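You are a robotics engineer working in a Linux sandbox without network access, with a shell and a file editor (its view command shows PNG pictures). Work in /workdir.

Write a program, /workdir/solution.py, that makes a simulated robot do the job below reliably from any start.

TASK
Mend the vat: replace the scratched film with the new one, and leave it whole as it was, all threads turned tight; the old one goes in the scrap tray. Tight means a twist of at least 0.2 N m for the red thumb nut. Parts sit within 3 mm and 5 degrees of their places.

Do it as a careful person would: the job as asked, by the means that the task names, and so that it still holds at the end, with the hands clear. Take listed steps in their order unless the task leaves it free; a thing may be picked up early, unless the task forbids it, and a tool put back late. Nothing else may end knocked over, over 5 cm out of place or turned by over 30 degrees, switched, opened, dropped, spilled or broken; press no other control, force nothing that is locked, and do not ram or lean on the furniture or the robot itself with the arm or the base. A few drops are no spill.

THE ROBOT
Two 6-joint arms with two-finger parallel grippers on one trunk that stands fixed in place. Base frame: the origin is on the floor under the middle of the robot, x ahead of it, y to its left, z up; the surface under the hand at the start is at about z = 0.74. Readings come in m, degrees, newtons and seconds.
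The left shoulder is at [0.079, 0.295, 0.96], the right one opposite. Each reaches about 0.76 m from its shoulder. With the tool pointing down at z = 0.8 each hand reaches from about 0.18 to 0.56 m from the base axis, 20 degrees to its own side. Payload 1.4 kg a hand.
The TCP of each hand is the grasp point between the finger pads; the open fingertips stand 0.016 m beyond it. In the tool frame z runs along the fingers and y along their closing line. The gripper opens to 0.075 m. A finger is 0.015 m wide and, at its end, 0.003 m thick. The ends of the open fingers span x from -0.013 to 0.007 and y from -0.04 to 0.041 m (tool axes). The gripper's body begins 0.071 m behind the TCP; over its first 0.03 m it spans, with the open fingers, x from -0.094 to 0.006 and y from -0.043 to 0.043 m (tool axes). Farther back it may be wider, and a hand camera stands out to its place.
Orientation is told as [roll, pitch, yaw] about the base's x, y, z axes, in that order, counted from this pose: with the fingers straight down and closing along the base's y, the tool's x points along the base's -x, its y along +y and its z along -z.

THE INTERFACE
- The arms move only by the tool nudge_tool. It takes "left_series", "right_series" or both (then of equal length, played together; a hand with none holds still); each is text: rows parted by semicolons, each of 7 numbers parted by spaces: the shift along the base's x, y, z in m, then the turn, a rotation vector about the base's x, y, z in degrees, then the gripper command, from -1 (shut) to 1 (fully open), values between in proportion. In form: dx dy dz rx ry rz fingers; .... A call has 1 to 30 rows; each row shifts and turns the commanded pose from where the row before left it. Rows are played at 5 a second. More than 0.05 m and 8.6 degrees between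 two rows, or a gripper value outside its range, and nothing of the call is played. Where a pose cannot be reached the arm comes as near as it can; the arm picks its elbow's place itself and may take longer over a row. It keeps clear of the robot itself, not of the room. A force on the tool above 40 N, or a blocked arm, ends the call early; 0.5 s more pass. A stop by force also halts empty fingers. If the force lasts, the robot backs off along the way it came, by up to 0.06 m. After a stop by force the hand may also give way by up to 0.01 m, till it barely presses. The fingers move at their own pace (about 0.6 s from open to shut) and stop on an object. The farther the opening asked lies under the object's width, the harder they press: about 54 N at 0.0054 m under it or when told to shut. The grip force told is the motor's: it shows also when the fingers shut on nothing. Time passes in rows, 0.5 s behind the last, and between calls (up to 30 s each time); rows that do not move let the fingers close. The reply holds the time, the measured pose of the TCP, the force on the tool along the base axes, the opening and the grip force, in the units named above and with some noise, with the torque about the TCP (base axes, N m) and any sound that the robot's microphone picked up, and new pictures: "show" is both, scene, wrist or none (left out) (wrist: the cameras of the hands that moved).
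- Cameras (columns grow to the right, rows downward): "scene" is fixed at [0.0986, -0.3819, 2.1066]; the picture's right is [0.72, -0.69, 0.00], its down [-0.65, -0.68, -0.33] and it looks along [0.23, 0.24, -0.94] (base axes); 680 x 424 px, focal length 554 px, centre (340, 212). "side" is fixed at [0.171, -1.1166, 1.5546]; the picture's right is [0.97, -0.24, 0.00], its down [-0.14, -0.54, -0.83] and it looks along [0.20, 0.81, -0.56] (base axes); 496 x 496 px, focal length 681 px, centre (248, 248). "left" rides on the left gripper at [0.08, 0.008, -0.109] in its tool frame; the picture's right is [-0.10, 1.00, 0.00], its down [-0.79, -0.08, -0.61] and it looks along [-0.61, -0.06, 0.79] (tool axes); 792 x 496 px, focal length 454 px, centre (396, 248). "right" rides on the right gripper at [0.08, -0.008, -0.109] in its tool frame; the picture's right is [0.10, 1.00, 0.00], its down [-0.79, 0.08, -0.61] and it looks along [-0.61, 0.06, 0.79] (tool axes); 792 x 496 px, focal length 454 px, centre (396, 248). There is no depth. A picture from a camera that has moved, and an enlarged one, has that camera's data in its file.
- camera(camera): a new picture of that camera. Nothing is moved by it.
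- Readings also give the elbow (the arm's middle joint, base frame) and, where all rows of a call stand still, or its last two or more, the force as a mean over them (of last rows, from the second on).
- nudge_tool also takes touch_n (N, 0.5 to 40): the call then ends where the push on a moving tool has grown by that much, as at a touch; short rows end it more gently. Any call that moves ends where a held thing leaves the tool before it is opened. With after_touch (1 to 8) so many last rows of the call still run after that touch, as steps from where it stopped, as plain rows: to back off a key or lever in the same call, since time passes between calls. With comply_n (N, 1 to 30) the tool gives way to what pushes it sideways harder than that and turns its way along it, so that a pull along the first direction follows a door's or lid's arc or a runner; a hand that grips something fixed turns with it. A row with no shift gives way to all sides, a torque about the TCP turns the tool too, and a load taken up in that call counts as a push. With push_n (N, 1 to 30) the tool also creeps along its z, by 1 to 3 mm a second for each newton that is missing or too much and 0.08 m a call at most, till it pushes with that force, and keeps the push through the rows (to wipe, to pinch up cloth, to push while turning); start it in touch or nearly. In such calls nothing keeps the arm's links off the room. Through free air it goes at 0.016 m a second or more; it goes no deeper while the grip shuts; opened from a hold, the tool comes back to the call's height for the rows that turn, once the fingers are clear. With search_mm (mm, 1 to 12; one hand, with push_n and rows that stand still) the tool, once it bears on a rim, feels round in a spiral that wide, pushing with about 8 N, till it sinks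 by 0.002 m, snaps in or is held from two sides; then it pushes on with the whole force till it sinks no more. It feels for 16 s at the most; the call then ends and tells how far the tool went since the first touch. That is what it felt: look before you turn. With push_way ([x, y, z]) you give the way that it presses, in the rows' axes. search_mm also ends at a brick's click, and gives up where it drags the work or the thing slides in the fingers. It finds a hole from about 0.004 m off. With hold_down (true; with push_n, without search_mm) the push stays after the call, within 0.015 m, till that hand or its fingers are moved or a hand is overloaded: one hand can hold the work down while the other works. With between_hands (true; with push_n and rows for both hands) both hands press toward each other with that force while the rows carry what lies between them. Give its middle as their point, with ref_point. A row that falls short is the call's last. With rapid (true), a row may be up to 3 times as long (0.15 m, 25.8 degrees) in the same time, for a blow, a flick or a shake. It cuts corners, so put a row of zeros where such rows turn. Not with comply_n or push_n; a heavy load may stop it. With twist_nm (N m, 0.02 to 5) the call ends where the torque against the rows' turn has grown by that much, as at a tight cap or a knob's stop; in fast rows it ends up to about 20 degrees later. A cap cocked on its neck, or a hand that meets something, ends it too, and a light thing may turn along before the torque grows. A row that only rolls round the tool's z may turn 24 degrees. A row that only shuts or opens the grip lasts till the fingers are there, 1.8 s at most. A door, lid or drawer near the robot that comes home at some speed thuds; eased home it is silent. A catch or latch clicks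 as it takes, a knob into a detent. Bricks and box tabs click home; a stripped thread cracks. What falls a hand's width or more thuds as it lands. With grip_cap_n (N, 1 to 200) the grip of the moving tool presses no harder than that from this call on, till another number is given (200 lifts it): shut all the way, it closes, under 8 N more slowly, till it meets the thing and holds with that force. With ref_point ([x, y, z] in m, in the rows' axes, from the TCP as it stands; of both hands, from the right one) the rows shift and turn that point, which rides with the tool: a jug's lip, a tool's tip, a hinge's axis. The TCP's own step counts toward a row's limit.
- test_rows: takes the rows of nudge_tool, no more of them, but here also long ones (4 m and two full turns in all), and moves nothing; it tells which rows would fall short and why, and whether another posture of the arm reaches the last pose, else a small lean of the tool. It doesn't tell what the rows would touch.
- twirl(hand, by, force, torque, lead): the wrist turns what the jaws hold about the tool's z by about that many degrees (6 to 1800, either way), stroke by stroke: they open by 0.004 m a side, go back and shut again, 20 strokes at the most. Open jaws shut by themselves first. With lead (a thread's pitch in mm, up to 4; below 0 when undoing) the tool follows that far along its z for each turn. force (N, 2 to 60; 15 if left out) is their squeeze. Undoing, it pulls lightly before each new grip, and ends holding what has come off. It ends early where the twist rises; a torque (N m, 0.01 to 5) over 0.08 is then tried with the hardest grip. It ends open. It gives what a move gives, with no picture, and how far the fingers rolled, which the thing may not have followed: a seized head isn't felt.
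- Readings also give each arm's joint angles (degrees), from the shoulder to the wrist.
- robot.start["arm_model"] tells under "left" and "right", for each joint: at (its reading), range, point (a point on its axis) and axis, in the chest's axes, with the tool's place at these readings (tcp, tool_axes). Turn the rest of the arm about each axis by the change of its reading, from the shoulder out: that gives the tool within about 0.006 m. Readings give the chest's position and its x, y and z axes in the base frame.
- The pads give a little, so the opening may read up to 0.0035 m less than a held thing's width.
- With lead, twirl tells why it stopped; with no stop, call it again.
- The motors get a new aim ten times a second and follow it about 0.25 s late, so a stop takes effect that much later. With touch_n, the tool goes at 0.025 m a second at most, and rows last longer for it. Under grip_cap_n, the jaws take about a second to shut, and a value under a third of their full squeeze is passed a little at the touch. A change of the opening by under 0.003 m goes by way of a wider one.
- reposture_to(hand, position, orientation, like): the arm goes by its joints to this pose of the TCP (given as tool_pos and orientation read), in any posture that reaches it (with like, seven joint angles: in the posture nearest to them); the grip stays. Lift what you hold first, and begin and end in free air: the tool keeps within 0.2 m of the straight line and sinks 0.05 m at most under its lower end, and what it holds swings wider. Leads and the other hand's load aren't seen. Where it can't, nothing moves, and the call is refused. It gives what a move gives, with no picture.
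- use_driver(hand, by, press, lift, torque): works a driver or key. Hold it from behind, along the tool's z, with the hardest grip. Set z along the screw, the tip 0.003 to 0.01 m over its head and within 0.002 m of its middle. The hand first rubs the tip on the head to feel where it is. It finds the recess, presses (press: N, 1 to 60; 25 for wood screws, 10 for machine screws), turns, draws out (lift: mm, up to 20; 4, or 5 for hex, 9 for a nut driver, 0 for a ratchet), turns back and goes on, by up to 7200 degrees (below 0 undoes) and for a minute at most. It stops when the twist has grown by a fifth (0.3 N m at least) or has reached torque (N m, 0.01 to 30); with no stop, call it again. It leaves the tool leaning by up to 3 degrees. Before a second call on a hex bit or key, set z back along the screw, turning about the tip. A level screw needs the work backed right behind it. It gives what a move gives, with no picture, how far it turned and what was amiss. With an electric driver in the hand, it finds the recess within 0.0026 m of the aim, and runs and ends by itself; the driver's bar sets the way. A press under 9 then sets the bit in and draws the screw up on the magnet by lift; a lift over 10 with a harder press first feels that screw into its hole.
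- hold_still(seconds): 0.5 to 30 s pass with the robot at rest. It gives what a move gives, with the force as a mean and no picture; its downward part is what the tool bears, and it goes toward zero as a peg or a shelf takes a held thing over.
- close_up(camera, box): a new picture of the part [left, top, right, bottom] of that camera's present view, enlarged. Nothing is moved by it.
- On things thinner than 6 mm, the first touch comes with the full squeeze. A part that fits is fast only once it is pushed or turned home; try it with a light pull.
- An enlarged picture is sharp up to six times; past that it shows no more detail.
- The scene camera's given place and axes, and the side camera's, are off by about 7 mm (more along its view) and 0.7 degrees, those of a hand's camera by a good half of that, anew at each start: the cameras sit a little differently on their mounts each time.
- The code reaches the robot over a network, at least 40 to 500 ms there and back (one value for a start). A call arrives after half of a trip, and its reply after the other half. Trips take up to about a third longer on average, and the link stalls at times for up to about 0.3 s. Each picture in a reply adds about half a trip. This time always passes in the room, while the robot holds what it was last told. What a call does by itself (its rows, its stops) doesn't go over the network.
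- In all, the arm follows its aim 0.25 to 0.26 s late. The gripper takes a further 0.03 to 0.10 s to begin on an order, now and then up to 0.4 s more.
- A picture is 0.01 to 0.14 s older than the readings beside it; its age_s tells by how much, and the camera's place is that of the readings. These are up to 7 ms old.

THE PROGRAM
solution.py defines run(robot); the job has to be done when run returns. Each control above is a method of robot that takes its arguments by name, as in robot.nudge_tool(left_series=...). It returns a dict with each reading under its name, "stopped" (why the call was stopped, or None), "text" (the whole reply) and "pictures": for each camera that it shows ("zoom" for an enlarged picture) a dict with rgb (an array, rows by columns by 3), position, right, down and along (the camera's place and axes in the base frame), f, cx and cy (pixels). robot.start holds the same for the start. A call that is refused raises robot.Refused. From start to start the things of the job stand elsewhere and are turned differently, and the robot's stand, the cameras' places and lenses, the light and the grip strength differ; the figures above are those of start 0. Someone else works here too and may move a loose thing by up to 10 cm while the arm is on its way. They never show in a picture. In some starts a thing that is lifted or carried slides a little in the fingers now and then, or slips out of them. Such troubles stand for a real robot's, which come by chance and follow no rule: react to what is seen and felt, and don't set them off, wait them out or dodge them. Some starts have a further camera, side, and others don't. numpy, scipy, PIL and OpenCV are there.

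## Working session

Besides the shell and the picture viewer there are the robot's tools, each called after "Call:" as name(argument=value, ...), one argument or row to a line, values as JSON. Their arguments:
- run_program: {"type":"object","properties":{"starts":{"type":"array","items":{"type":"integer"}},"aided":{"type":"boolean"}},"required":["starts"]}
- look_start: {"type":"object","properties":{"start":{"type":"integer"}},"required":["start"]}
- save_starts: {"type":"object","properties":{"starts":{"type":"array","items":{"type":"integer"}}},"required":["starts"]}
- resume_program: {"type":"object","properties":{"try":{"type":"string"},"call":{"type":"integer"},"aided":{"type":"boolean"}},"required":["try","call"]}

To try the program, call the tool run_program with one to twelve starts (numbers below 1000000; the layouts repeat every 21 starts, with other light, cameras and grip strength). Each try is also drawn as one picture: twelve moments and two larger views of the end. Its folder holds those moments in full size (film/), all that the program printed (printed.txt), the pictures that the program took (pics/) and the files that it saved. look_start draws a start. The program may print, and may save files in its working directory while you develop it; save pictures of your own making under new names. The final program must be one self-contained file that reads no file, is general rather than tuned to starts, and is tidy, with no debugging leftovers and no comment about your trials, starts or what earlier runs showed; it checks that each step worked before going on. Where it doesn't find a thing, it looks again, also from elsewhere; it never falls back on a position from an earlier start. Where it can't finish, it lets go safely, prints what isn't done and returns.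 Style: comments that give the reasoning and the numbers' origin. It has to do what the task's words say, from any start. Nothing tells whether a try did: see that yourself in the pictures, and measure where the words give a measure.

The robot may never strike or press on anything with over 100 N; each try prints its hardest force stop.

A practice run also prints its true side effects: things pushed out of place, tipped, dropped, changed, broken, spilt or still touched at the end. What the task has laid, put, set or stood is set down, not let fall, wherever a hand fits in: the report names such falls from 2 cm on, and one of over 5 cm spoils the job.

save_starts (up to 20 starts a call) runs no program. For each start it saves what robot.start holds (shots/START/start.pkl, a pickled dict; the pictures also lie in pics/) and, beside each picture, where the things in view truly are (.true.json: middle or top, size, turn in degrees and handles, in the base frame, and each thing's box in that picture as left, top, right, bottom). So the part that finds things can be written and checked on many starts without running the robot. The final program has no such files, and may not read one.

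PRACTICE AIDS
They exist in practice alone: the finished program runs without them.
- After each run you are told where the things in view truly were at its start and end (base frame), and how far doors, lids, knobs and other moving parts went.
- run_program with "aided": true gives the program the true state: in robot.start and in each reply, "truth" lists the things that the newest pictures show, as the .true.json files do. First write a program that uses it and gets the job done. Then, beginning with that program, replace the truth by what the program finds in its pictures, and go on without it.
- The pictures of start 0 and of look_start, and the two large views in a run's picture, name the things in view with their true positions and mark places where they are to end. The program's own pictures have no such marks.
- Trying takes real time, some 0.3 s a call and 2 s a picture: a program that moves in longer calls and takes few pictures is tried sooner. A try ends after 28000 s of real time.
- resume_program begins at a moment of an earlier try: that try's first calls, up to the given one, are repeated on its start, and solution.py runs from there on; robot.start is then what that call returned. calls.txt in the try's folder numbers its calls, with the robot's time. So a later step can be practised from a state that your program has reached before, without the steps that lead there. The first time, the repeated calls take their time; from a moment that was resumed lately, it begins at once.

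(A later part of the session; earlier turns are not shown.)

```bash
cd /workdir && cat src/d_arm.py; cat src/devlog.py src/devrun.py src/devexp.py
```

```text
# ----------------------------------------------------------------------------
# The arms. The readings come from the motors, and the real hand lies some degrees
# off them, so each arm has a model of its own errors, fitted to pictures.
# ----------------------------------------------------------------------------

class Trouble(Exception):
    """A step did not work out."""


class Lost(Trouble):
    """A thing is not where it was thought, and may lie any way up."""

    def __init__(self, name):
        super().__init__(f"the {name} is not where it should be")
        self.name = name


DOWN = pose(np.diag([-1.0, 1.0, -1.0]))  # the tool with its fingers straight down
JOINTS = [0, 1, 3, 4, 5, 6]              # the third of the seven told joints never moves
WRIST = shift(-0.0445, 0, -0.166)        # where the last two axes cross, in the tool frame
OPEN = 75 * MM
TRAVEL_HEIGHT = TABLE + 0.115            # the fingertips pass 25 mm over the whole vat

# A moving joint trails its aim by this much, held back by its friction.
FRICTION_LAG = np.array([0.18, 0.45, 0.4, 0.25, 0.25, 0.25]) * DEG
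STIFFNESS = np.array([80, 80, 80, 10, 10, 10])  # N m a radian, from how the joints yield to a load

# Plans keep this far from the joints' ends, which leaves room for corrections by sight.
SPARE = np.array([4, 4, 10, 3, 3, 4]) * DEG

# An arm's errors, their usual values and their scatter: six joint offsets, six sags per
# metre of lever, a step of the arm's foot, and a shift of the fingers on the wrist.
OFFSETS, SAGS, FOOT, FINGERS = slice(0, 6), slice(6, 12), slice(12, 18), slice(18, 21)
USUAL_ERRORS = np.r_[np.zeros(6), np.array([0, -1.1, 1.6, -8.8, -4, 0]) * DEG, np.zeros(9)]
ERROR_SCATTER = np.r_[np.array([0.01, 1, 1.5, 3, 3, 3, 0.01, 0.5, 1, 2, 3, 0.01]) * DEG,
                      scatter(20, 4, 0.5, 1.2), np.array([1, 0.5, 1]) * MM]


def tool_at(point, yaw, lean=0.0):
    """The tool with its fingertips at a point, leaning so that they point along the yaw."""
    return shift(*point) @ turn(z=yaw) @ turn(y=-lean) @ DOWN @ shift(z=-TIP)


class Linkage:
    """The geometry of one arm."""

    def __init__(self, start, side):
        model = start["arm_model"][side]
        chest = from_axes(*start["chest axes"], start["chest position"])
        self.rest = np.array(model["at"])[JOINTS] * DEG
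        self.limits = np.array(model["range"])[JOINTS].T * DEG + np.array([[3], [-3]]) * DEG
        self.limits[0, 2] = 18 * DEG  # a straighter elbow makes small moves coarse
        self.points = apply(chest, np.array(model["point"])[JOINTS])
        self.axes = np.array(model["axis"])[JOINTS] @ chest[:3, :3].T
        self.axes /= norm(self.axes, axis=1, keepdims=True)
        self.tool = chest @ from_axes(*model["tool_axes"], model["tcp"])
        self.foot = self.points[0]
        self.errors, self.measured = USUAL_ERRORS.copy(), False

    def as_read(self, angles):
        """The tool's pose as the robot reckons it, and its change with each joint."""
        turned, moved_by = np.eye(3), np.zeros(3)
        axes, points = np.empty((6, 3)), np.empty((6, 3))
        for joint, (axis, point) in enumerate(zip(self.axes, self.points)):
            axes[joint], points[joint] = turned @ axis, turned @ point + moved_by
            turned = turned @ cv2.Rodrigues(axis * (angles[joint] - self.rest[joint]))[0]
            moved_by = points[joint] - turned @ point
        tool = pose(turned, moved_by) @ self.tool
        return tool, np.vstack([np.cross(axes, tool[:3, 3] - points).T, axes.T])

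    def levers(self, angles, point):
        """The lever on each joint of a weight at a point of the tool."""
        tool, rates = self.as_read(angles)
        x, y, _ = tool[:3, :3] @ point
        return rates[2] + rates[3] * y - rates[4] * x

    def actual(self, angles, errors=None):
        """The tool's true pose at these readings, and its change with each joint."""
        errors = self.errors if errors is None else errors
        levers = self.levers(angles, (-0.0445, 0, -0.13))  # the gripper's middle, on the roll axis
        tool, rates = self.as_read(angles + errors[OFFSETS] + errors[SAGS] * levers)
        return stepped(errors[FOOT]) @ tool @ shift(*errors[FINGERS]), rates

    def fit_errors(self, views, place, slack):
        """Fit the errors to views (joint angles, pose in the tool frame) of a thing that stands
        within some slack of a pose. Gives the mean misfit, in units of a view's usual scatter."""
        count = len(USUAL_ERRORS)

        def misfits(values):
            errors, truly = USUAL_ERRORS + values[:count] * ERROR_SCATTER, place @ stepped(values[count:] * slack)
            misses = [difference(self.actual(angles, errors)[0] @ seen, truly) for angles, seen in views]
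            return np.r_[values, (misses / scatter(0.6, 0.25, 0.1, 0.15)).ravel()]

        values = np.zeros(count + 6)
        for _ in range(4):
            here = misfits(values)
            slopes = np.array([misfits(values + step) - here for step in 0.2 * np.eye(len(values))]).T / 0.2
            values -= np.linalg.lstsq(slopes, here, rcond=None)[0]
        self.errors, self.measured = USUAL_ERRORS + values[:count] * ERROR_SCATTER, True
        return norm(misfits(values)) / np.sqrt(6 * len(views))

    def solve(self, goal, angles, model=None):
        """The joint angles that bring the tool to a pose, or None."""
        scale = np.repeat([1, 0.2], 3)
        for _ in range(25):
            tool, rates = (model or self.actual)(angles)
            miss, rates = difference(goal, tool) * scale, rates * scale[:, None]
            if norm(miss) < 0.02 * MM:
                return angles
            step = np.linalg.solve(rates.T @ rates + 1e-5 * np.eye(6), rates.T @ miss)
            angles = angles + step * min(1, 0.4 / abs(step).max())
            if model is None:
                angles = np.clip(angles, *self.limits)
        return None

    def postures(self, path, angles, spare=0.0):
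        """The joint angles along a path, or None where they come within spare of a limit."""
        found = []
        for goal in path:
            angles = self.solve(goal, angles)
            if angles is None or (angles - spare < self.limits[0]).any() or (angles + spare > self.limits[1]).any():
                return None
            found.append(angles)
        return found

    def gets_through(self, *path):
        """Whether the arm can come down to a path, follow it, and go up again."""
        ends = [raised(place, TRAVEL_HEIGHT) for place in (path[0], path[-1])]
        return self.postures([ends[0], *path, ends[1]], self.rest, SPARE) is not None

    def bearing(self, place):
        return np.arctan2(place[1, 3] - self.foot[1], place[0, 3] - self.foot[0]) / DEG

    def distance(self, place):
        return norm(place[:2, 3] - self.foot[:2])


class Arm(Linkage):
    """One arm, moved by true poses of its tool."""

    def __init__(self, robot, side):
        super().__init__(robot.start, side)
        self.robot, self.side = robot, side
        self.outward = 1 if side == "left" else -1
        self.angles = self.rest
        self.note(robot.start)
        self.grip = OPEN     # the opening asked for
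        self.held = None     # the name of the thing that is being carried
        self.load = shift()  # its pose in the tool frame
        self.burden = 0.0    # how much of its weight the arm bears
        self.start_afresh()
        picture = Picture(robot.start["pictures"][side])
        self.mount, self.mount_merit = inverse(self.tool) @ picture.place, 0.0
        self.told_mount = self.mount
        self.measure_mount(picture)

    def start_afresh(self):
        """Go on from where the arm stands, as the robot does after a stop."""
        self.aim = self.as_read(self.angles)[0]  # the robot's commanded pose, which the rows shift
        self.wanted = np.clip(self.angles, self.limits[0] + DEG, self.limits[1] - DEG)  # the last row's posture
        self.trim = np.zeros(6)                  # what the joints have shown to need on top of that

    def measure_mount(self, picture):
        """Find the camera's pose on the hand from where it sees the open fingers. They hardly
        show against something dark, so the clearest of all pictures counts."""
        picture.place = self.told_mount
        fit = refine(picture, [(hand_shape(self.opening), shift())], [0], slack_of(6, 6, 0.4, 0.4),
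                     (40, 25, 15, 8, 4, 2, 2))
        if fit.merit > self.mount_merit:
            self.mount, self.mount_merit = inverse(fit.place) @ self.told_mount, fit.merit
            log('mount', self.side, round(fit.merit, 2), as_step(inverse(fit.place)) * U6)
        picture.place = self.place @ self.mount

    def note(self, reply):
        side = self.side
        axes = Rotation.from_euler("xyz", reply[side + "_orientation"], degrees=True).as_matrix()
        told = np.array(reply[side + "_joint angles"])[JOINTS] * DEG
        # The pose is told more finely than the joint angles are.
        finer = self.solve(pose(axes, reply[side + "_tool_pos"]) @ DOWN, told, self.as_read)
        self.angles = told if finer is None else finer
        self.opening = reply[side + "_opening"]
        self.twist = reply[side + "_ft_torque"][2]
        return reply

    @property
    def place(self):
        return self.actual(self.angles)[0]

    @property
    def goal(self):
        return self.actual(self.wanted)[0]

    def look(self):
        self.note(self.robot.hold_still(seconds=0.5))
        picture = Picture(self.robot.camera(camera=self.side)["pictures"][self.side])
        picture.place = self.place @ self.mount
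        return picture

    def rows(self, aims, grips):
        steps = [difference(*pair) for pair in zip(aims, [self.aim, *aims])]
        fingers = [1 if grip >= OPEN else grip / 0.038 - 1 for grip in grips]  # 38 mm to a unit
        return [" ".join(f"{value:.6f}" for value in (*step[:3], *step[3:] / DEG, finger))
                for step, finger in zip(steps, fingers)]

    def send(self, postures, grips=None, **options):
        """Play joint postures, one to a row. Tells whether they ran without a stop on twist."""
        aims, openings = [self.aim], []
        longest = np.array([0.049, 8.5]) * (3 if options.get("rapid") else 1)
        for posture, self.grip in zip(postures, grips or [self.grip] * len(postures)):
            bearing = self.burden * self.levers(posture, self.load[:3, 3]) / STIFFNESS
            part = line(aims[-1], self.as_read(posture + self.trim + bearing)[0], *longest)
            aims, openings = aims + part, openings + [self.grip] * len(part)
        rows, self.aim = self.rows(aims[1:], openings), aims[-1]
        for first in range(0, len(rows), 30):
            series = {self.side + "_series": ";".join(rows[first:first + 30])}
            reply = self.note(self.robot.nudge_tool(**series, **options))
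            why = reply["stopped"] or next((key for key in reply if "out of reach" in key), None)
            if why:
                self.start_afresh()
                if not reply["stopped"]:
                    self.anchor()
                if "torque grew" not in why:
                    raise Trouble(why)
                return False
        return True

    def anchor(self):
        """Give the commanded pose outright, since over many rows it drifts from their sum."""
        orientation = Rotation.from_matrix((self.aim @ DOWN)[:3, :3]).as_euler("xyz", degrees=True)
        with contextlib.suppress(self.robot.Refused):
            self.note(self.robot.reposture_to(
                hand=self.side, position=self.aim[:3, 3].tolist(), orientation=orientation.tolist(),
                like=np.insert(self.angles / DEG, 2, 0).tolist()))

    def follow(self, path, grips=None, **options):
        """Go along poses, one to a row, each joint led by as much as it will trail."""
        postures = self.postures(path, self.wanted, -1e-6)
        if postures is None:
            raise Trouble(f"the {self.side} arm cannot reach {path[-1][:3, 3].round(3)}")
        motion = np.diff([self.wanted, *postures], axis=0)
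        led = list(postures + FRICTION_LAG * np.clip(motion / (0.1 * DEG), -1, 1))
        self.wanted = postures[-1]
        return self.send(led + [led[-1], self.wanted], grips and grips + grips[-1:] * 2, **options)

    def move(self, *goals, stride=0.03):
        self.follow(lines(self.goal, goals, stride))

    def route(self, goal, swing, drawn_in=1.0):
        """The way to a pose: up, across by the joints, and down. By choice the arm swings round
        drawn in as far as at the nearer end, since something tall may stand further out."""
        up = raised(self.goal, TRAVEL_HEIGHT)
        first, last = self.solve(up, self.wanted), self.solve(raised(goal, TRAVEL_HEIGHT), self.rest)
        if first is None:  # stretched to the full, the arm has to draw back as it rises
            first = self.solve(shift(*0.05 * (self.foot - up[:3, 3])) @ up, self.wanted)
        if first is None or last is None:
            raise Trouble(f"the {self.side} arm has no way to {goal[:3, 3].round(3)}")
        inner, outer = (first, last) if self.distance(up @ WRIST) < self.distance(goal @ WRIST) else (last, first)
        swinging = (outer + drawn_in * (inner - outer))[1:]
        postures = [first]
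        for end in (np.r_[first[0], swinging], np.r_[last[0], swinging], last):
            count = int(np.ceil(abs(end - postures[-1]).max() / (swing * DEG) - 1e-6))
            postures += list(np.linspace(postures[-1], end, count + 1)[1:])
        return [raised(self.actual(angles)[0], TRAVEL_HEIGHT) for angles in postures] + [goal]

    def travel(self, goal, opening):
        """Take the empty hand to a pose, clear of the robot's body. It opens only once it is over the things."""
        drawn_in = next((share for share in (1, 0.5, 0) if self.can_follow(self.route(goal, 20, share))), 1)
        up, *onward = self.route(goal, 6, drawn_in)
        rise, rest = line(self.goal, up, 0.02), lines(up, onward, 0.045, 8)
        self.follow(rise + rest, [self.grip] * len(rise) + [opening] * len(rest))

    def withdraw(self):
        """Go aside, out of the scene camera's view of the work and of the other arm's way."""
        aside = tool_at((0.26, 0.5 * self.outward, 0.955), 45 * self.outward)
        if apart(self.goal, aside) > 0.05:
            self.travel(aside, OPEN)
            self.anchor()

    def can_follow(self, path):
        """Whether the arm gets along a path without meeting the robot itself."""
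        postures = self.postures(path, self.wanted)
        if postures is None:
            return False
        rows = self.rows([self.as_read(angles)[0] for angles in postures], [self.grip] * len(path))
        reply = self.robot.test_rows(**{self.side + "_series": ";".join(rows)})
        return self.side + " hand would fall short" not in reply

    def settle(self, goal, within):
        """Move in free air, then lean on the joints till the readings agree with the goal.
        They stick and slip by up to a millimetre, so this takes a few tries."""
        self.move(goal, stride=6 * MM)
        urge = np.zeros(6)
        for attempt in range(10):
            miss = difference(goal, self.place) * (1, 1, 0.6, 0.03, 0.03, 0.1)
            if norm(miss) < within * (1 + attempt / 8) or norm(miss) > 0.008:
                break
            # What goes beyond the friction is the load's pull, and stays for later moves.
            urge = urge + self.wanted - self.angles
            lasting = urge - np.clip(urge, -FRICTION_LAG, FRICTION_LAG)
            self.trim, urge = np.clip(self.trim + lasting, -1.5 * DEG, 1.5 * DEG), urge - lasting
            self.send([self.wanted + urge])
        log('   settle', attempt, difference(self.place, goal) * U6, 'trim', self.trim / DEG)
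        if not self.held or norm(miss) > 2 * within:  # no load's pull, then, but something it leans on
            self.trim = np.zeros(6)
        if norm(miss) > 3 * MM:
            raise Trouble(f"something is in the way of the {self.side} hand")

    def set_grip(self, opening, **options):
        self.grip = opening
        self.send([self.wanted] * 3, **options)


def withdraw(first, second):
    """Take both arms aside. The first may have to wait for the second."""
    with contextlib.suppress(Trouble):
        first.withdraw()
    second.withdraw()
    first.withdraw()


import pickle as _pk, time as _time, os as _os
np.set_printoptions(precision=2,suppress=True,linewidth=200)
_LOGF=open("out.txt","w"); _QUIET=[False]
_NT=[0]; CAP=[1e9,99]
def log(*a):
    _NT[0]+=a[0]=='TROUBLE'
    if not _QUIET[0]: _LOGF.write(" ".join(" ".join(str(x) for x in a).split())+"\n"); _LOGF.flush()
U6=np.repeat([1000,1/DEG],3)
def _pack(r):
    return {**r,'pictures':{k:{**p,'rgb':cv2.imencode('.png',np.asarray(p['rgb'],'uint8'))[1]} for k,p in r.get('pictures',{}).items()}}
def _unpack(r):
    return {**r,'pictures':{k:{**p,'rgb':cv2.imdecode(p['rgb'],1)} for k,p in r.get('pictures',{}).items()}}
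def readlog(d):
    f=open(d+'/log.pkl','rb'); st=_pk.load(f); L=[]
    while True:
        try: L.append(_pk.load(f))
        except Exception: return st,L
class Logged:
    """Logs every call; with replay=(folder, n) answers the first n calls from an earlier log."""
    def __init__(s,robot,replay=None):
        s._r=robot; s.start=robot.start; s.Refused=robot.Refused; s.n=0; s.f=open('log.pkl','wb'); s.t=0; s.old=[]
        if replay:
            st,L=readlog('/workdir/runs/'+replay[0]); s.start=_unpack(st); s.old=L[:replay[1]]; _QUIET[0]=True
        s.last=s.start; _pk.dump(_pack(s.start),s.f)
    def __getattr__(s,name):
        if name.startswith('_'): raise AttributeError(name)
        def call(**k):
            t0=_time.time()
            if t0-_T0>CAP[0] or _NT[0]>=CAP[1]: raise RuntimeError('dev cap')
            if s.n<len(s.old):
                assert s.old[s.n][1]==name,(s.n,name); r=_unpack(s.old[s.n][3])
            else: _QUIET[0]=False; r=getattr(s._r,name)(**k)
            r['real']=_time.time()-t0; s.n+=1; s.last={**s.last,**r}; s.t=r.get('t',s.t)
            _pk.dump((s.n,name,k,_pack(r)),s.f); s.f.flush()
            x=[a+':'+str(v) for a,v in r.items() if not a.startswith(('left_','right_','chest','left joints','right joints')) and a not in ('text','t','truth','pictures','real') and v]
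            if x: log('   !!',s.n,name,x)
            return r
        return call
def state(L,tag=''):
    r=L.robot.last
    log(' ',L.robot.n,L.robot.t,L.side[0],tag,'miss',np.round(difference(L.place,L.goal)*U6,1),'F',r[L.side+'_wrist_force'],'tz',L.twist,'o',L.opening)
def snap(pic,scene,group,place,n,name):
    _os.makedirs('snap',exist_ok=True)
    im=np.ascontiguousarray((255*(pic.colour[...,::-1]/255.)**.7).astype('uint8'))
    _,uv,_,lk,_=expected_edges(pic,moved(scene,group,place),group)
    for u,l in zip(uv,lk): cv2.circle(im,tuple(np.round(u*8).astype(int)),8,(0,255,0) if l[0]!=l[1] else (255,255,0),-1,cv2.LINE_AA,3)
    f='snap/%04d_%s'%(n,name.replace(' ','_')); cv2.imwrite(f+'.jpg',im)
    key={id(v):k for k,v in SHAPES.items()}
    _pk.dump((pic.place,[(key.get(id(s)) or vars(s),p) for s,p in scene],group,place),open(f+'.pkl','wb'))
_ARMKEYS=('errors','measured','angles','opening','grip','aim','wanted','trim','held','load','mount','mount_merit')
def checkpoint(job,number,title):
    r=job.eyes.robot; log('== STEP',number,title,'call',r.n,'t',r.t,'real',round(_time.time()-_T0))
    _pk.dump(dict(n=r.n,number=number,arms=[{k:getattr(a,k) for k in _ARMKEYS} for a in job.arms],bench={k:v for k,v in vars(job.bench).items() if k!='arms'},job={k:v for k,v in vars(job).items() if k not in('arms','bench','eyes')}),open('ck%02d.pkl'%number,'wb'))
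_T0=_time.time()
def run(robot):
    import traceback
    try:
        if RESUME and robot.start['t']>5:
            globals().get('_RES',[0])[0]=1
            d='/workdir/runs/'+RESUME[0]; ck=_pk.load(open(d+'/ck%02d.pkl'%RESUME[1],'rb'))
            class _R:
                start=_unpack(_pk.load(open(d+'/log.pkl','rb')))
                def __getattr__(s,k,r=robot): return getattr(r,k)
            robot=Logged(_R()); robot.n=ck['n']; job=Job(robot)
            for a,v in zip(job.arms,ck['arms']): vars(a).update(v)
            vars(job.bench).update(ck['bench']); vars(job).update(ck['job']); job.run(ck['number'])
        else:
            job=Job(Logged(robot)); job.run()
        checkpoint(job,99,'end')
    except Exception: log(traceback.format_exc()); print('CRASH')
def _nutyaw(job,arm):
    r=job.eyes.robot.last; p=job.bench.seat(arm.side+' nut')[:3,3]
    n=sorted([x for x in r.get('truth',[]) if 'nut' in x['name']],key=lambda x:norm(np.array(x['centre'])-p))
    w=[x for x in r.get('truth',[]) if x['name']=='vat wall']; b=[x for x in r.get('truth',[]) if x['name']=='vat bottom frame']
    return (wrapped(n[0]['yaw']-b[0]['yaw']) if n and b else None), (w[0]['foot_top_z'] if w else '?'), (n[0]['foot_top_z'] if n else '?')
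_Z={}; _RES=[0]
Turner.at=lambda self,yaw,turns: self.nut_at(yaw, np.clip(turns, -20, THREAD + 0.5)) @ NUT_GRIP
def _hold(job,arm,name):
    job.other(arm).withdraw()
    if name=='wall': return job.take(arm,"wall",tab_grip(arm),2*TAB_HALF)
    job.take(arm,name,turn(z=90-90*arm.outward)@tool_at((-109*MM,0,3.5*MM),0,35),2*TAB_HALF)
def _work(job,arm,ops,hold='wall',lift=0):
    """ops: list of (target undone turns or ('by',d), step degrees or 0 for fast)"""
    holder,nut=job.other(arm),arm.side+' nut'; U=job.bench.undone
    _hold(job,holder,hold); t=job.grip_seated_nut(arm,nut)
    if lift: holder.move(shift(z=lift*MM)@holder.goal,stride=3*MM); state(holder,'PROBE pressed')
    def sync():
        y=_nutyaw(job,arm)[0]
        if y is not None:
            z=_Z.setdefault(nut,y-360*U[nut]); U[nut]+=wrapped(y-z-360*U[nut])/360
    sync(); yaw=None
    for target,step in ops:
        if isinstance(target,tuple): target=U[nut]+target[1]
        o=[]; hard=0; sign=np.sign(target-U[nut]); n=0
        while sign*(target-U[nut])>1.5/360 and hard<1 and n<150:
            n+=1; end=t.high if sign>0 else t.low
            if yaw is None or abs(end-yaw)<3:
                yaw=t.low if sign>0 else t.high; t.regrip(yaw,U[nut],anchor=True); sync(); o.append('|')
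            d=sign*min(abs(end-yaw),abs(target-U[nut])*360,step or 170)
            if step: arm.follow([t.at(yaw+d,U[nut])])
            elif not arm.follow(t.sweep(yaw+d,U[nut],d/360),rapid=True,**({'twist_nm':.22} if sign<0 else {})): hard=1
            yaw+=d; U[nut]+=d/360; sync(); o.append('%d:%d'%(round(U[nut]*360),round(arm.twist*100)))
            if hard>=1: yaw=None
            hard+=(arm.twist>.55)+.34*(arm.twist>.4)
        log('PROBE',arm.side[0],round(target,2),*o,*_nutyaw(job,arm)[1:])
    job.release(arm)
    if lift: holder.move(shift(z=-lift*MM)@holder.goal,stride=3*MM)
    job.release(holder)
_steps=Job.steps
def _more(self):
    s=_steps(self); l,r=self.arms
    w=[x for x in self.eyes.robot.start.get('truth',[]) if x['name']=='vat wall']
    x0=w[0]['centre'][0] if w else float(_os.environ.get('X0',.418))
    T=(-.8,10); F=(.15,0); N=(-.2,7); X=[F,N,(-11.5,0),(('by',.17),0),(('by',-.3),6),(('by',.05),3)]
    W=lambda *v:[('work',_work,self,*x) for x in v]; S=lambda *i:[s[k] for k in i]
    def seat(name,z,yaw=0): return [('seat',lambda: SEATS.update({name:shift(z=z*MM)@turn(z=yaw)}))]
    V={.418:s[:10]+S(14)+W((r,X,'base')),
       .409:s[:11]+S(14)+W((r,X,'new film')),
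       .399:s[:12]+S(14)+W((r,X,'ring')),
       .391:s[:13]+S(14)+W((r,[F,N,(-3,0),(('by',.17),0),(('by',-.3),6),(('by',.05),3)],'base')),
       .400:s[:4]+W((l,[(5,0)]),(r,[(.5,0)]),(r,[F,N,T,(.5,0)],'wall',7),(r,[F,N,T],'wall',-25))}
    k=min(V,key=lambda a:abs(a-x0)); log('PROBE VAR',k)
    return V[k]
Job.steps=_more
```

```bash
cd /workdir && cat src/e_bench.py; cat dev.py ed.py
```

```text
# ----------------------------------------------------------------------------
# The bench: where the things are, where there is room, and how a thing can be moved.
# ----------------------------------------------------------------------------

CELL = 4 * MM
GRID = np.stack(np.meshgrid(np.arange(0.05, 0.95, CELL), np.arange(-0.65, 0.65, CELL), TABLE), -1)[:, :, 0]
CLEARANCE = 14 * MM  # a carried thing passes this far over the others; the arm sags by a few mm
PLAY = 14 * MM       # open fingers are this much wider than what they take
ROBOT_EDGE = (0.2, 0.42)  # x and |y| of the plate that bears the arms, plus 20 mm; it hangs low over the table
LEANS = (-32, 38)         # beyond these the gripper's body or its camera meets the table

# A nut is taken by its head alone, so that the fingers clear the tab as they turn.
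# The lean gives some 45 mm more reach.
NUT_LEAN = 12
NUT_GRIP = tool_at((0, 0, NUT_COLLAR), 0, NUT_LEAN)


def tab_grip(arm):
    """How an arm holds the vat still: by the wall's tab, leaning well away from the other hand."""
    return turn(z=90 - 90 * arm.outward) @ tool_at((-107 * MM, 0, WALL - 9.5 * MM), 0, 35)


def bar_grips(name, firm):
    """The ways to pinch a frame's bar, each with its drawback. The firm ones are at the middle of a long
    bar, nearest to the frame's weight; a short bar is taken beside the stud, leaning away from it."""
    shape = SHAPES[name]
    depth = 15 * MM if name == "wall" else 6.5 * MM
    for side, flip in itertools.product((1, -1), (1, -1)):
        long_bar = 0, (0, side * (HALF_WIDTH - shape.width / 2)), 90 - 90 * flip, (0, 15, 30)
        short_bar = 3, (side * (HALF_LENGTH - shape.width / 2), -flip * 30 * MM), 90 * flip, (25, 37)
        for drawback, spot, yaw, leans in [long_bar] if firm else [long_bar, short_bar]:
            for lean in leans:
                z = shape.height - depth + 4 * MM * np.sin(lean * DEG)
                yield drawback + lean / 20, tool_at((*spot, z), yaw, lean)


def lowest(name, place):
    return apply(place, SHAPES[name].edges[:, :3])[:, 2].min()


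def righting_lean(load):
    """The lean of the hand at which a held nut is most nearly upright."""
    return min(range(*LEANS), key=lambda lean: tilt_of(tool_at((0, 0, 0), 0, lean) @ load))


def nut_grips(arm, place, leans):
    """The ways to pinch a loose nut across its head, the best first. The leans are for an upright nut;
    one that has toppled is taken at one end of the hand's range, to be set down at the other."""
    head = apply(place, (0, 0, (NUT_COLLAR + NUT_HEIGHT) / 2))
    if tilt_of(place) < 20:
        return [inverse(place) @ tool_at((*head[:2], place[2, 3] + NUT_COLLAR), arm.bearing(place) + swing, lean)
                for lean in leans for swing in sorted(range(-105, 106, 15), key=abs)]
    head[2] = max(head[2], lowest(NUTS[0], place) + 8 * MM)
    along = np.arctan2(place[1, 2], place[0, 2]) / DEG
    yaws = (along, along + 180) if tilt_of(place) < 160 else arm.bearing(place) + np.array([0, 45, -45, 90, -90])
    grips = [inverse(place) @ tool_at(head, yaw, lean) @ shift(z=2 * MM) for lean in (*LEANS[::-1], 25, -20) for yaw in yaws]
    return [grip for grip in grips
            if tilt_of(tool_at((0, 0, 0), 0, righting_lean(inverse(grip))) @ inverse(grip)) < max(20, tilt_of(place) - 50)]


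def backed_off(tool, distance):
    """A tool pose moved up as steeply as its open fingers allow."""
    up = np.array([0, 0, 1]) - tool[2, 1] * tool[:3, 1]
    return shift(*(distance * up / norm(up))) @ tool


def turns_of(name, most, step=10):
    """The turns worth trying for a thing: a nut is the same all round."""
    return [0] if name in NUTS else list(range(-most, most + 1, step))


def cells(points):
    return (np.asarray(points)[..., :2] - GRID[0, 0, :2]) / CELL


def footprint(name):
    """Points that cover a thing's outline and inside, in its own frame."""
    x, y = np.meshgrid(*(np.linspace(-half, half, int(half / (7 * MM)) * 2 + 1) for half in SHAPES[name].half))
    solid = (abs(x) < HALF_LENGTH + 5 * MM) | (abs(y) < TAB_HALF + 3 * MM)
    return np.c_[x[solid], y[solid], np.zeros(solid.sum())]


def drawn_out(name, place):
    """A thing's pose moved ahead till it is clear of the robot's plate."""
    points = apply(place, footprint(name))
    return shift(ROBOT_EDGE[0] - points[abs(points[:, 1]) < ROBOT_EDGE[1], 0].min(initial=ROBOT_EDGE[0])) @ place


class Bench:
    """What is known of the things on the table."""

    def __init__(self, arms):
        self.arms = arms
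        self.places = {}
        self.stack = ["base", "old film", "ring", "wall", *NUTS]  # what is on the studs
        self.undone = dict.fromkeys(NUTS, 0.0)                    # turns short of tight
        self.table = self.clutter = None                          # masks on the GRID
        self.obstacles = None                                     # points all through the clutter
        self.reserved = None                                      # a pose kept free for the wall

    def company(self, name):
        """The things that move as one with this."""
        return self.stack if name in self.stack else [name]

    def sitting(self, name):
        """A part's pose on the base, with a nut as high as it is undone."""
        return SEATS[name] @ shift(z=np.clip(self.undone.get(name, 0), 0, THREAD) * PITCH)

    def note(self, name, place):
        if name in self.stack:
            self.places.update({part: place @ inverse(self.sitting(name)) @ self.sitting(part) for part in self.stack})
        else:
            self.places[name] = place

    @contextlib.contextmanager
    def supposing(self, name, place):
        before, self.places = self.places, dict(self.places)
        self.note(name, place)
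        try:
            yield
        finally:
            self.places = before

    @contextlib.contextmanager
    def apart_from_stack(self, *names):
        before, self.stack = self.stack, [part for part in self.stack if part not in names]
        try:
            yield
        finally:
            self.stack = before

    def seat(self, name):
        return self.places["base"] @ SEATS[name]

    def take_off(self, name):
        self.stack = [part for part in self.stack if part != name]

    def put_on(self, name):
        self.stack = [*self.stack, name]
        self.note("base", self.places["base"])

    @property
    def stack_height(self):
        return sum(SHAPES[part].height for part in self.stack if part not in NUTS)

    @property
    def is_untouched(self):
        return "old film" in self.stack and not any(self.undone.values())

    def is_next_on_stack(self, name):
        """Whether a part that counts as loose lies on its seat, as it may after a fall."""
        return (name in SEATS and name not in self.stack and abs(SEATS[name][2, 3] - self.stack_height) < MM
                and norm((self.places[name] - self.seat(name))[:3, 3]) < 6 * MM and tilt_of(self.places[name]) < 2)

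    def things(self, without=()):
        """Names, shapes and poses from the bottom up, with the bare ends of the studs."""
        found = [(0 if name == "tray" else place[2, 3], name, SHAPES[name], place)
                 for name, place in self.places.items() if name not in without]
        if "base" in self.places and "base" not in without:
            base, covered = self.places["base"], self.stack_height
            found.append((base[2, 3] + covered - 8 * MM, "studs", studs_shape(covered), base))
        return [thing[1:] for thing in sorted(found, key=lambda thing: thing[0])]

    def scene(self, name, place):
        """All things and both hands as a scene with one thing at a pose, and its company as the group."""
        with self.supposing(name, place):
            things = self.things()
        hands = [(hand_shape(arm.opening), arm.place) for arm in self.arms]
        names = [thing[0] for thing in things]
        return [thing[1:] for thing in things] + hands, [names.index(part) for part in self.company(name)]

    def points(self, without=()):
        return np.vstack([apply(place, shape.edges[:, :3]) for _, shape, place in self.things(without)])

    def cover(self, mask, shape, places, value):
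        outline = np.vstack([cells(apply(place, shape.edges[:, :3])) for place in places])
        cv2.fillConvexPoly(mask, cv2.convexHull(np.round(outline).astype(np.int32)), value)

    def chart(self, pictures):
        """Map the table top and the clutter on it from scene pictures with the arms at different places."""
        wood, known, marked, red, pale = (np.zeros(GRID.shape[:2], np.uint8) for _ in range(5))
        for picture in pictures:
            pixels = picture.pixels(GRID)
            looks = sample(picture.looks, pixels)
            wood |= (sample(picture.wood.astype(np.uint8), pixels) > 0) & picture.covers(pixels)
            known |= sample(picture.draw([thing[1:] for thing in self.things()]), pixels) > 0
            marked |= looks[..., :3].max(2) > 0.6
            red |= looks[..., 2] > 0.9
            pale |= looks[..., 3] > 0.15
        for _, shape, place in self.things():
            self.cover(known, shape, [place], 1)
        _, patches, sizes, _ = cv2.connectedComponentsWithStats(
            cv2.morphologyEx(cv2.dilate(red, np.ones((5, 5))) | wood | known, cv2.MORPH_OPEN, np.ones((11, 11))))
        largest = cv2.findNonZero((patches == 1 + sizes[1:, cv2.CC_STAT_AREA].argmax()).astype(np.uint8))
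        self.table = cv2.fillConvexPoly(np.zeros_like(wood), cv2.convexHull(largest), 1)
        strange = cv2.erode(self.table & ~known, np.ones((7, 7))) & ~wood & (GRID[..., 0] > ROBOT_EDGE[0])
        self.table[(abs(GRID[..., :2]) < ROBOT_EDGE).all(2)] = 0
        count, patches = cv2.connectedComponents(cv2.morphologyEx(strange, cv2.MORPH_OPEN, np.ones((4, 4))))
        # A patch with nothing dark or coloured in it is only glare. The largest pale one is the leaflet on its stand.
        real = [patches == number for number in range(1, count) if marked[patches == number].mean() > 0.02]
        paper = max([0.008 / CELL ** 2] + [pale[patch].sum() for patch in real])
        heights = np.zeros(patches.shape)
        for patch in real:
            heights[patch] = 0.27 if pale[patch].sum() == paper else 0.08
            log('patch', round(patch.sum() * CELL ** 2, 3), heights[patch].max())
        self.clutter = (heights > 0).astype(np.uint8)
        feet, tops = GRID[::3, ::3][heights[::3, ::3] > 0], heights[::3, ::3][heights[::3, ::3] > 0]
        self.obstacles = np.vstack([feet + np.outer(tops, (0, 0, share)) for share in np.linspace(0.2, 1, 5)])

    def room(self, name, places):
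        """How far a thing at each of these poses would be from all others and from the table's edge."""
        free = self.table & ~self.clutter
        for other, shape, place in self.things(self.company(name)):
            self.cover(free, shape, [place, drawn_out(other, place)] if other == "new film" else [place], 0)
        if name in NUTS and self.reserved is not None:
            self.cover(free, SHAPES["wall"], [self.reserved], 0)
        distance = cv2.distanceTransform(free, cv2.DIST_L2, 5) * CELL
        own = footprint(name)
        return np.array([sample(distance, cells(apply(place, own))).min() for place in places])

    def lies_apart(self, name, room):
        """Whether a thing lies flat on the table with this much room round it."""
        place = self.places[name]
        return (name not in self.stack and tilt_of(place) < 1 and place[2, 3] < TABLE + 2 * MM
                and self.room(name, [place])[0] > room)

    def free_spots(self, name, yaws, drawback):
        """Poses on the bare table for a thing, the best first; elbow room counts in their favour."""
        spots = [lying(x, y, yaw) for x in np.arange(0.24, 0.66, 0.015) for y in np.arange(-0.48, 0.52, 0.015)
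                 for yaw in yaws]
        ranked = [(drawback(spot) + 4 * max(0, 0.045 - room), spot)
                  for spot, room in zip(spots, self.room(name, spots)) if room > 0.014]
        return [spot for _, spot in sorted(ranked, key=lambda item: item[0])]

    def way(self, name, start, target):
        """The poses by which a thing rises from a start, and those by which it then gets over
        a target. It is carried no higher than needed, so that it would not fall far."""
        points = self.points(self.company(name))
        out = drawn_out(name, start)
        places, height = [drawn_out(name, place) for place in (out, *line(out, target, 0.03, 15))], 0.0
        for place in places:
            under = (abs(apply(inverse(levelled(place)), points)[:, :2]) < SHAPES[name].half + 0.025).all(1)
            below = place[2, 3] - lowest(name, place) + (SEATS[name][2, 3] if name in self.stack else 0)
            height = max(height, points[under, 2].max(initial=TABLE) + below + CLEARANCE)
        height += 4 * DEG * SHAPES[name].half[0]  # it may droop in the fingers
        up, *across = (shift(z=height - place[2, 3]) @ place for place in places)
        return [shift(z=8 * MM) @ start, shift(z=8 * MM) @ out, raised(up, start[2, 3] + 8 * MM)], across

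    def crosses_clutter(self, name, places):
        return any(sample(self.clutter, cells(apply(place, footprint(name)))).any() for place in places)

    def allows(self, arm, path, opening, points):
        """Whether an arm reaches these tool poses, clear of the things, the clutter and the table."""
        outline = np.array([(x, y, z) for x, z in ((-0.094, -0.06), (0.1, -0.092)) for y in (-0.04, 0.04)])
        points = np.vstack([points, self.obstacles])
        for place in path:
            if apply(place, outline)[:, 2].min() < TABLE + 8 * MM or hand_touches(apply(inverse(place), points), opening):
                return False
        return arm.gets_through(*path)

    def plan(self, name, targets, firm, arms=None):
        """The best arm, grip and target for taking a frame to one of these poses, or None."""
        start, options = self.places[name], []
        for number, target in enumerate(targets):
            for arm, (drawback, grip) in itertools.product(arms or self.arms, bar_grips(name, firm)):
                ends = [start @ grip, target @ grip]
                stretch = max(arm.distance(end @ WRIST) for end in ends)
                roll = max(abs(wrapped(yaw_of(end @ DOWN) - arm.bearing(end @ WRIST))) for end in ends)
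                if stretch < 0.59 and roll < 125:
                    options.append((drawback + 3 * stretch + roll / 200 + number / 10, arm, grip, number))
        points, ways = self.points(self.company(name)), {}
        for _, arm, grip, number in sorted(options, key=lambda option: option[0]):
            target = targets[number]
            if number not in ways:
                rise, across = self.way(name, start, target)
                barred = self.crosses_clutter(name, across[1:])
                ways[number] = [] if barred else [start, rise[-1], *across[::-3][::-1], target]
            path = [place @ grip for place in ways[number]]
            if (path and self.allows(arm, path, SHAPES[name].width + PLAY, points)
                    and arm.can_follow(arm.route(shift(-6 * MM) @ path[0], 40) + path)):
                return arm, grip, target
        return None

    def tray_spots(self):
        """Poses for the old film in the tray, where it has 19 mm to spare all round: in the middle, or nearer."""
        tray = levelled(self.places["tray"], TABLE + TRAY_FLOOR)
        return [shift(-nearer) @ tray @ turn(z=yaw) for nearer in (0, 8 * MM) for yaw in (0, 180)]


import glob,json,pickle,time,sys,os
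for _f in sorted(glob.glob('/workdir/src/[a-z]_*.py')): exec(compile(open(_f).read(),_f,'exec'))
from montage import montage
np.set_printoptions(precision=2,suppress=True,linewidth=170)
def load(f):
    f=f[:-4] if f.endswith('.png') else f
    p=json.load(open(f+'.json')); p['rgb']=cv2.imread(f+'.png')[...,::-1].copy(); return p
def overlay(pic,scene,group,place=None,K=2,im=None,col=(0,255,0),crop=False):
    if im is None: im=cv2.resize((255*(pic.colour[...,::-1]/255.)**.7).astype('uint8'),None,fx=K,fy=K,interpolation=cv2.INTER_CUBIC)
    if place is not None: scene=moved(scene,group,place)
    _,uv,_,lk,_=expected_edges(pic,scene,group)
    for u,l in zip(uv,lk): cv2.circle(im,tuple(np.round(((u+.5)*K-.5)*8).astype(int)),8,col if l[0]!=l[1] else (255,255,0),-1,cv2.LINE_AA,3)
    if crop and len(uv):
        a=np.maximum(uv.min(0)*K-20,0).astype(int);b=(uv.max(0)*K+20).astype(int); im=im[a[1]:b[1],a[0]:b[0]]
    return im
def vat_scene(O):
    return [(SHAPES['base'],O),(SHAPES['old film'],O@shift(z=.01)),(SHAPES['ring'],O@shift(z=.02)),(SHAPES['wall'],O@shift(z=.03)),(NUT,O@shift(.102,0,.058)),(NUT,O@shift(-.102,0,.058))]
def truth(st):
    t=json.load(open(f'/workdir/shots/{st%21}/pics/000_scene.true.json'))['things']
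    n=[np.array(x['centre']) for x in t if x['name']=='red thumb nut']; c=(n[0]+n[1])/2
    f=[x for x in t if x['name']=='new film'][0]; tr=[x for x in t if x['name']=='scrap tray' and 'top' in x][0]
    return {'base':lying(c[0],c[1],np.degrees(np.arctan2(*(n[1]-n[0])[1::-1]))),'new film':lying(*f['centre'][:2],f['yaw']),'tray':lying(*tr['top'][:2],tr['yaw'])}
MNT={'left':from_axes([-.0975,.99523,0],[-.7870,-.0771,-.61215],[-.6092,-.0597,.79075],[.08,.0079,-.109]),'right':from_axes([.0975,.99523,0],[-.7870,.0771,-.61215],[-.6092,.0597,.79075],[.08,-.0079,-.109])}
_cwd=os.getcwd(); os.chdir('/workdir/tmp'); exec(open('/workdir/src/devlog.py').read()); os.chdir(_cwd)
log=print
import functools as _ft
@_ft.lru_cache(4)
def _lg(run): 
    st,L=readlog(run); return {x[0]:x for x in L}
def snapload(f):
    """picture, scene, group, fitted place of a snap"""
    f=f[:-4]+'.pkl'; run=f.split('/snap/')[0]; n=int(f.split('/snap/')[1][:4])
    place,sc,group,fit=pickle.load(open(f,'rb'))
    pic=Picture(list(_unpack(_lg(run)[n][3])['pictures'].values())[0]); pic.place=place
    def sh(s):
        if isinstance(s,str): return SHAPES[s]
        o=Shape(0); vars(o).update(s); return o
    return pic,[(sh(s),p) for s,p in sc],group,fit
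def grid(ims,cols,w,h,out='/workdir/tmp/m.png',names=None):
    o=[]
    for i,im in enumerate(ims):
        k=min(w/im.shape[1],h/im.shape[0]); im=cv2.resize(im,None,fx=k,fy=k,interpolation=cv2.INTER_AREA if k<1 else cv2.INTER_CUBIC)[:h,:w]
        c=np.zeros((h,w,3),'uint8'); c[:im.shape[0],:im.shape[1]]=im
        if names: cv2.putText(c,names[i],(2,14),0,.5,(0,0,0),3); cv2.putText(c,names[i],(2,14),0,.5,(255,255,255))
        o.append(c)
    while len(o)%cols: o.append(np.zeros((h,w,3),'uint8'))
    cv2.imwrite(out,np.vstack([np.hstack(o[i:i+cols]) for i in range(0,len(o),cols)]))
def show(fs,cols=3,w=440,h=276):
    grid([cv2.imread(f) for f in fs],cols,w,h,names=[f.split('_start')[-1].replace('/snap/',' ').replace('/pics/',' ')[:-4] for f in fs])
TN={'base':'vat bottom frame','new film':'new film','old film':'scratched film','ring':'sealing ring','wall':'vat wall'}
def tru(r,name):
    for x in r.get('truth',[]):
        if x['name']==TN[name] and 'centre' in x: return x
def sub(f,a,b,n=1):
    import glob
    f=glob.glob('/workdir/src/'+f+'*.py')[0] if '/' not in f and '.' not in f else f
    s=open(f).read(); assert s.count(a)==n,(f,a,s.count(a)); open(f,'w').write(s.replace(a,b))
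def between(f,a,b,new):
    import glob
    f=glob.glob('/workdir/src/'+f+'*.py')[0]
    s=open(f).read(); i=s.index(a); j=s.index(b,i); open(f,'w').write(s[:i]+new+s[j:])
```

```bash
cd /workdir/runs && for r in 025_start70 026_start19; do echo "#### $r"; awk '/STEP 10/,/STEP 11/' $r/out.txt | cut -c1-190 | head -52; done
```

```text
#### 025_start70
== STEP 10 put on the new film call 334 t 654.0 real 1820
see 342 new film 0.69 318 [-1.06 0.85 -0.03 0. -0. -0.18]
settle 2 [ 0.47 -0.64 -0.07 -0.01 -0.15 -0.07] trim [0. 0. 0. 0. 0. 0.]
347 678.0 l took new film miss [-0.3 -0.1 -0.1 -0. -0.1 0. ] F [-0.6, 0.6, 0.3] tz 0.0 o 0.0114
348 682.0 l moved new film miss [-0.4 -0.5 -0.8 0. 0.1 0. ] F [0.0, 0.0, -1.7] tz 0.05 o 0.0114
349 687.5 l moved new film miss [ 0.7 -0.2 -0.5 -0. 0.2 0.1] F [-0.6, -1.4, -2.9] tz 0.0 o 0.0114
load 351 new film 0.56 0.61 232 [-0.98 -0.03 1.18 -0.41 0.23 -0.28]
see 351 base 0.55 184 [-1.47 -3.17 0.01 -0. -0. 0.17]
settle 9 [-0.11 -0.31 -0.03 -0.07 -0.09 -0.2 ] trim [-0.05 0. -0.28 0.36 -0.03 -0.16]
362 703.6 l moved new film miss [ 0.5 -0.3 8.8 -0.3 -0.2 -0.1] F [-0.7, 0.3, 2.1] tz -0.01 o 0.0114
363 704.9 l moved new film miss [-0.2 -0.4 8.6 -0.3 -0.2 -0. ] F [-1.4, 0.5, 1.5] tz -0.01 o 0.0114
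holes 49 [[ 0.87 0.31 58.27] [ 0.87 0.64 57.38]]
364 707.1 l moved new film miss [ 0.6 0.2 -1.2 0.1 0.2 -0. ] F [0.1, -0.6, -1.9] tz 0.01 o 0.0114
load 366 new film 0.57 0.57 255 [-0.12 0.05 0.18 -0.2 -0.38 -0.13]
see 366 base 0.56 177 [ 0.01 0.66 0.01 -0. -0. 0.11]
settle 7 [ 0.37 0.27 0.3 -0.04 -0.09 0.06] trim [-0.03 -0.11 -0.28 0.2 -0.03 -0.22]
375 721.0 l moved new film miss [ 0.5 -1.2 8.6 -0.3 -0.6 -0.1] F [0.0, -0.2, 2.1] tz -0.03 o 0.0114
376 722.4 l moved new film miss [ 1.1 -0.9 8.4 -0.1 -0.5 0.1] F [-1.0, -1.5, 2.7] tz -0.02 o 0.0114
holes 49 [[ 1.89 2.11 57.83] [ 1.89 2.24 57.84]]
377 724.5 l moved new film miss [-1. -1.5 0.8 -0.2 0.1 -0.2] F [-1.3, 1.7, -1.6] tz 0.0 o 0.0114
load 379 new film 0.58 0.58 251 [ 0.26 0.04 0.27 0.28 -0.64 -0.04]
see 379 base 0.56 175 [-0.31 -0.04 0.01 -0. -0. 0.1 ]
settle 1 [ 0.07 0.22 0.47 -0.08 0.04 0.1 ] trim [-0.03 -0.11 -0.28 0.2 -0.03 -0.22]
382 732.6 l moved new film miss [ 1.2 -1.3 8.7 -0.5 -0.6 0. ] F [-0.2, -0.9, 3.7] tz -0.03 o 0.0114
383 734.0 l moved new film miss [ 1.6 -0.9 8.6 -0.4 -0.6 0.1] F [-0.5, 0.7, 2.0] tz 0.01 o 0.0114
holes 49 [[ 3.73 3.68 58.67] [ 3.74 3.3 57.82]]
384 736.1 l moved new film miss [-0.1 -0.6 -0.2 0.1 -0.2 -0.1] F [-1.9, 2.8, -1.9] tz 0.0 o 0.0114
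load 386 new film 0.58 0.58 248 [-0.23 -0.01 0.12 -0.18 -0.3 0.02]
see 386 base 0.54 170 [ 0.1 -0.23 -0. -0. -0. -0.1 ]
settle 1 [-0.27 0.27 -0.58 0.04 0.13 -0.08] trim [-0.04 -0.11 -0.28 0.2 -0.03 -0.22]
389 744.4 l moved new film miss [ 0.2 -1.6 9.2 -0.3 -0.3 -0.2] F [-1.1, 1.0, 1.6] tz -0.03 o 0.0114
390 745.7 l moved new film miss [ 2.6 -2.5 8.6 -0.3 -0.5 -0. ] F [-1.1, -0.2, 2.6] tz -0.01 o 0.0114
holes 49 [[ 1.82 3.45 58.5 ] [ 1.83 4.09 57.64]]
391 747.9 l moved new film miss [ 1.3 -0.1 -0.5 -0.1 -0.4 0.1] F [1.0, -0.7, -2.0] tz 0.0 o 0.0114
load 393 new film 0.58 0.58 256 [ 0.14 0. 0.02 0.13 -0.4 0.01]
see 393 base 0.54 167 [ 0.39 0.44 0. -0. -0. 0.07]
settle 3 [ 0.31 -0.21 -0.27 -0.09 -0.08 0.15] trim [-0.04 -0.11 -0.28 0.29 -0.03 0.02]
398 757.9 l moved new film miss [-0.4 -0.5 8.5 -0.1 -0.3 0.1] F [-3.1, 2.7, 2.3] tz -0.06 o 0.0114
399 759.2 l moved new film miss [ 0.4 -0.1 8.9 -0.1 -0.3 0.1] F [-1.9, 0.4, 1.8] tz -0.01 o 0.0114
holes 49 [[ 0.42 2.56 58.31] [ 0.42 2.02 58.1 ]]
400 761.4 l moved new film miss [ 0.8 -0.1 0.1 0.1 -0.1 0.1] F [-0.1, 0.0, -1.0] tz 0.02 o 0.0114
load 402 new film 0.59 0.59 257 [ 0.11 0.01 0.16 -0.1 -0.52 0.04]
see 402 base 0.54 170 [-0. -0.23 0.01 -0. -0. 0.02]
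settle 0 [-0.23 0.33 -0.32 -0.06 0.23 0.06] trim [-0.04 -0.11 -0.28 0.29 -0.03 0.02]
404 768.5 l moved new film miss [ 2. -0.4 8.2 -0.2 -0.7 0.1] F [-1.0, 0.4, 2.2] tz -0.02 o 0.0114
405 769.9 l moved new film miss [ 1.8 -1.4 8.7 -0.3 -0.6 0. ] F [1.3, -2.3, 3.3] tz 0.02 o 0.0114
holes 49 [[ 1.1 2.65 58.63] [ 1.11 2.13 58.1 ]]
406 772.4 l moved new film miss [-1.3 -1.6 -0.8 -0.1 0. -0.2] F [2.7, -2.4, -1.6] tz 0.04 o 0.0114
load 408 new film 0.59 0.6 255 [ 0.03 0.04 0.32 0.37 -0.55 -0. ]
see 408 base 0.55 170 [-0.05 -0.02 0. -0. -0. -0.04]
settle 2 [-0.26 -0.04 -0.51 0.05 0.06 0.09] trim [ 0.03 -0.11 -0.28 0.29 -0.02 0.02]
412 781.2 l moved new film miss [ 1. -0.5 9. -0. -0.5 0.2] F [-0.9, 0.0, 1.0] tz 0.02 o 0.0114
#### 026_start19
== STEP 10 put on the new film call 380 t 727.4 real 1758
!! 384 test_rows ["left hand would fall short:row 4, 5, 6, 7, 8, 9, 10, 11, 12, 13 (row 4: the arm would meet the robot's body; short by 0.016 m and 9.0 degrees; another posture of the arm r
loose 0.09 0.09 [-0.58 -0.06 -0.23 0.03 -0.25 -0.5 ]
see 389 new film 0.09 301 [11.59 -5.65 -0. 0. -0. -1.65]
TROUBLE put on the new film the new film is not where it should be
rough 398 new film [(np.float64(0.73), np.int64(452), array([280., 305., 741.]), 0)]
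inspect 408 new film 0.72 389.5 [279.59 304.95 741.47] -85 0
dz 9
confirm 412 base 0.63 554 [434.82 120.78 740. ] -98.5 0.7
dz 3
confirm 413 left nut 0.68 191 [313.35 150.15 740. ] -30.9 0.2
dz 3
confirm 414 right nut 0.68 190 [299.33 13.18 740.01] 52.2 0.3
dz 8
confirm 415 new film 0.89 514 [278.52 304.82 740. ] -84.7 0.2
!! 416 test_rows ["left hand would fall short:row 3, 4, 5, 6, 7, 8, 9, 10, 11, 12 (row 3: the arm would meet the robot's body; short by 0.028 m and 11.0 degrees; another posture of the arm r
!! 417 test_rows ["left hand would fall short:row 3, 4, 5, 6, 7 (row 3: the arm would meet the robot's body; short by 0.029 m and 12.0 degrees; another posture of the arm reaches the last po
see 422 new film 0.62 329 [ 1.23 0.55 -0.01 -0. -0. -0.05]
settle 1 [-0.18 0.59 -0.31 0.19 0.2 0.17] trim [0. 0. 0. 0. 0. 0.]
426 799.5 l took new film miss [-0.2 0.3 -0.2 0.1 0.2 0.1] F [1.5, 0.3, 0.3] tz 0.0 o 0.0115
427 803.5 l moved new film miss [ 0.3 0.7 0.5 0.1 -0.1 -0. ] F [1.0, 0.2, -1.4] tz 0.0 o 0.0115
428 808.2 l moved new film miss [ 0.6 -0.1 0.5 -0. 0. 0.2] F [1.3, -0.2, -1.2] tz 0.0 o 0.0115
load 430 new film 0.64 0.67 249 [-1.31 0.19 0.74 0.13 0.19 -0.01]
see 430 base 0.49 170 [ 0.01 -0.85 0. -0. 0. -0.34]
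settle 1 [ 0.03 -0.11 -0.32 0.05 -0. 0.2 ] trim [0. 0. 0. 0. 0. 0.]
433 816.5 l moved new film miss [-0.2 -0.1 9. -0. -0.3 0.1] F [-2.4, 1.7, -0.1] tz 0.01 o 0.0115
434 817.8 l moved new film miss [-0.1 -0.5 8.9 -0. -0.4 -0.1] F [-1.7, 0.5, 0.3] tz -0.02 o 0.0115
holes 49 [[ 0.62 -0.07 57.5 ] [ 0.62 0.01 57.61]]
435 819.9 l moved new film miss [-0.7 0.1 -2.5 0.1 -0. 0. ] F [1.0, -0.9, 0.2] tz 0.03 o 0.0115
load 437 new film 0.63 0.68 215 [0.12 0.01 0.85 0.26 0.04 0. ]
see 437 base 0.46 167 [-0. 0.11 0. -0. -0. -0.09]
settle 1 [-0.13 -0.03 -0.54 0.1 -0.09 0. ] trim [0. 0. 0. 0. 0. 0.]
440 827.8 l moved new film miss [-0.4 0.1 9.7 -0.1 -0.5 0.1] F [1.5, -1.8, 3.1] tz 0.06 o 0.0115
441 829.2 l moved new film miss [-0.1 0.3 9.4 -0.1 -0.5 0. ] F [1.7, -1.8, 3.7] tz 0.01 o 0.0115
holes 49 [[-0.32 -0.2 58.02] [-0.31 -0.48 57.98]]
442 831.4 l moved new film miss [ 0.4 0.2 -0.8 -0. -0.1 0.1] F [3.1, -1.6, -1.8] tz 0.01 o 0.0115
load 444 new film 0.64 0.67 207 [-0.11 0.07 0.57 0.03 0.08 -0.03]
see 444 base 0.46 166 [-0.05 1. 0. -0. 0. 0.25]
settle 1 [-0.25 0.04 -0.07 0.2 0.08 -0.07] trim [0. 0. 0. 0. 0. 0.]
447 839.1 l moved new film miss [-0.9 -0.7 9.9 -0. -0.5 -0.1] F [-3.9, 2.1, 1.9] tz -0.07 o 0.0115
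448 840.5 l moved new film miss [ 0.1 0.2 10. -0. -0.6 -0. ] F [-1.3, 1.5, 0.3] tz 0.0 o 0.0115
holes 49 [[ 2.48 -0.68 58.41] [ 2.48 -0.3 58.58]]
449 842.6 l moved new film miss [-0.7 0.2 -1.9 0.1 0.1 0. ] F [0.9, -0.5, -1.7] tz 0.0 o 0.0115
load 451 new film 0.67 0.68 242 [-0.14 -0.02 0.22 -0.06 0.05 0.08]
loose 0.45 0.38 [ 0.65 0.85 0.97 -0.18 -0.08 0.04]
see 451 base 0.45 176 [-0.63 -1.03 0.01 -0. 0. -0.19]
settle 1 [ 0.26 -0.37 0.21 -0.01 -0.25 -0.13] trim [-0.01 0. -0.07 0. 0. -0.13]
454 850.4 l moved new film miss [-0.7 -1. 10.1 0. -0.5 -0.2] F [0.6, -1.5, 3.3] tz 0.04 o 0.0115
455 851.7 l moved new film miss [ 0.1 1. 10. -0.1 -0.5 -0. ] F [-0.4, 0.0, 3.0] tz 0.05 o 0.0115
holes 49 [[-2.17 -0.81 58.4 ] [-2.17 0.08 58.46]]
456 853.9 l moved new film miss [-0. -0.6 -1.6 0.1 -0.1 -0.1] F [1.3, -1.3, -2.1] tz 0.03 o 0.0115
load 458 new film 0.66 0.68 222 [ 0.1 -0.05 -0.08 -0.09 0.02 0.02]
```

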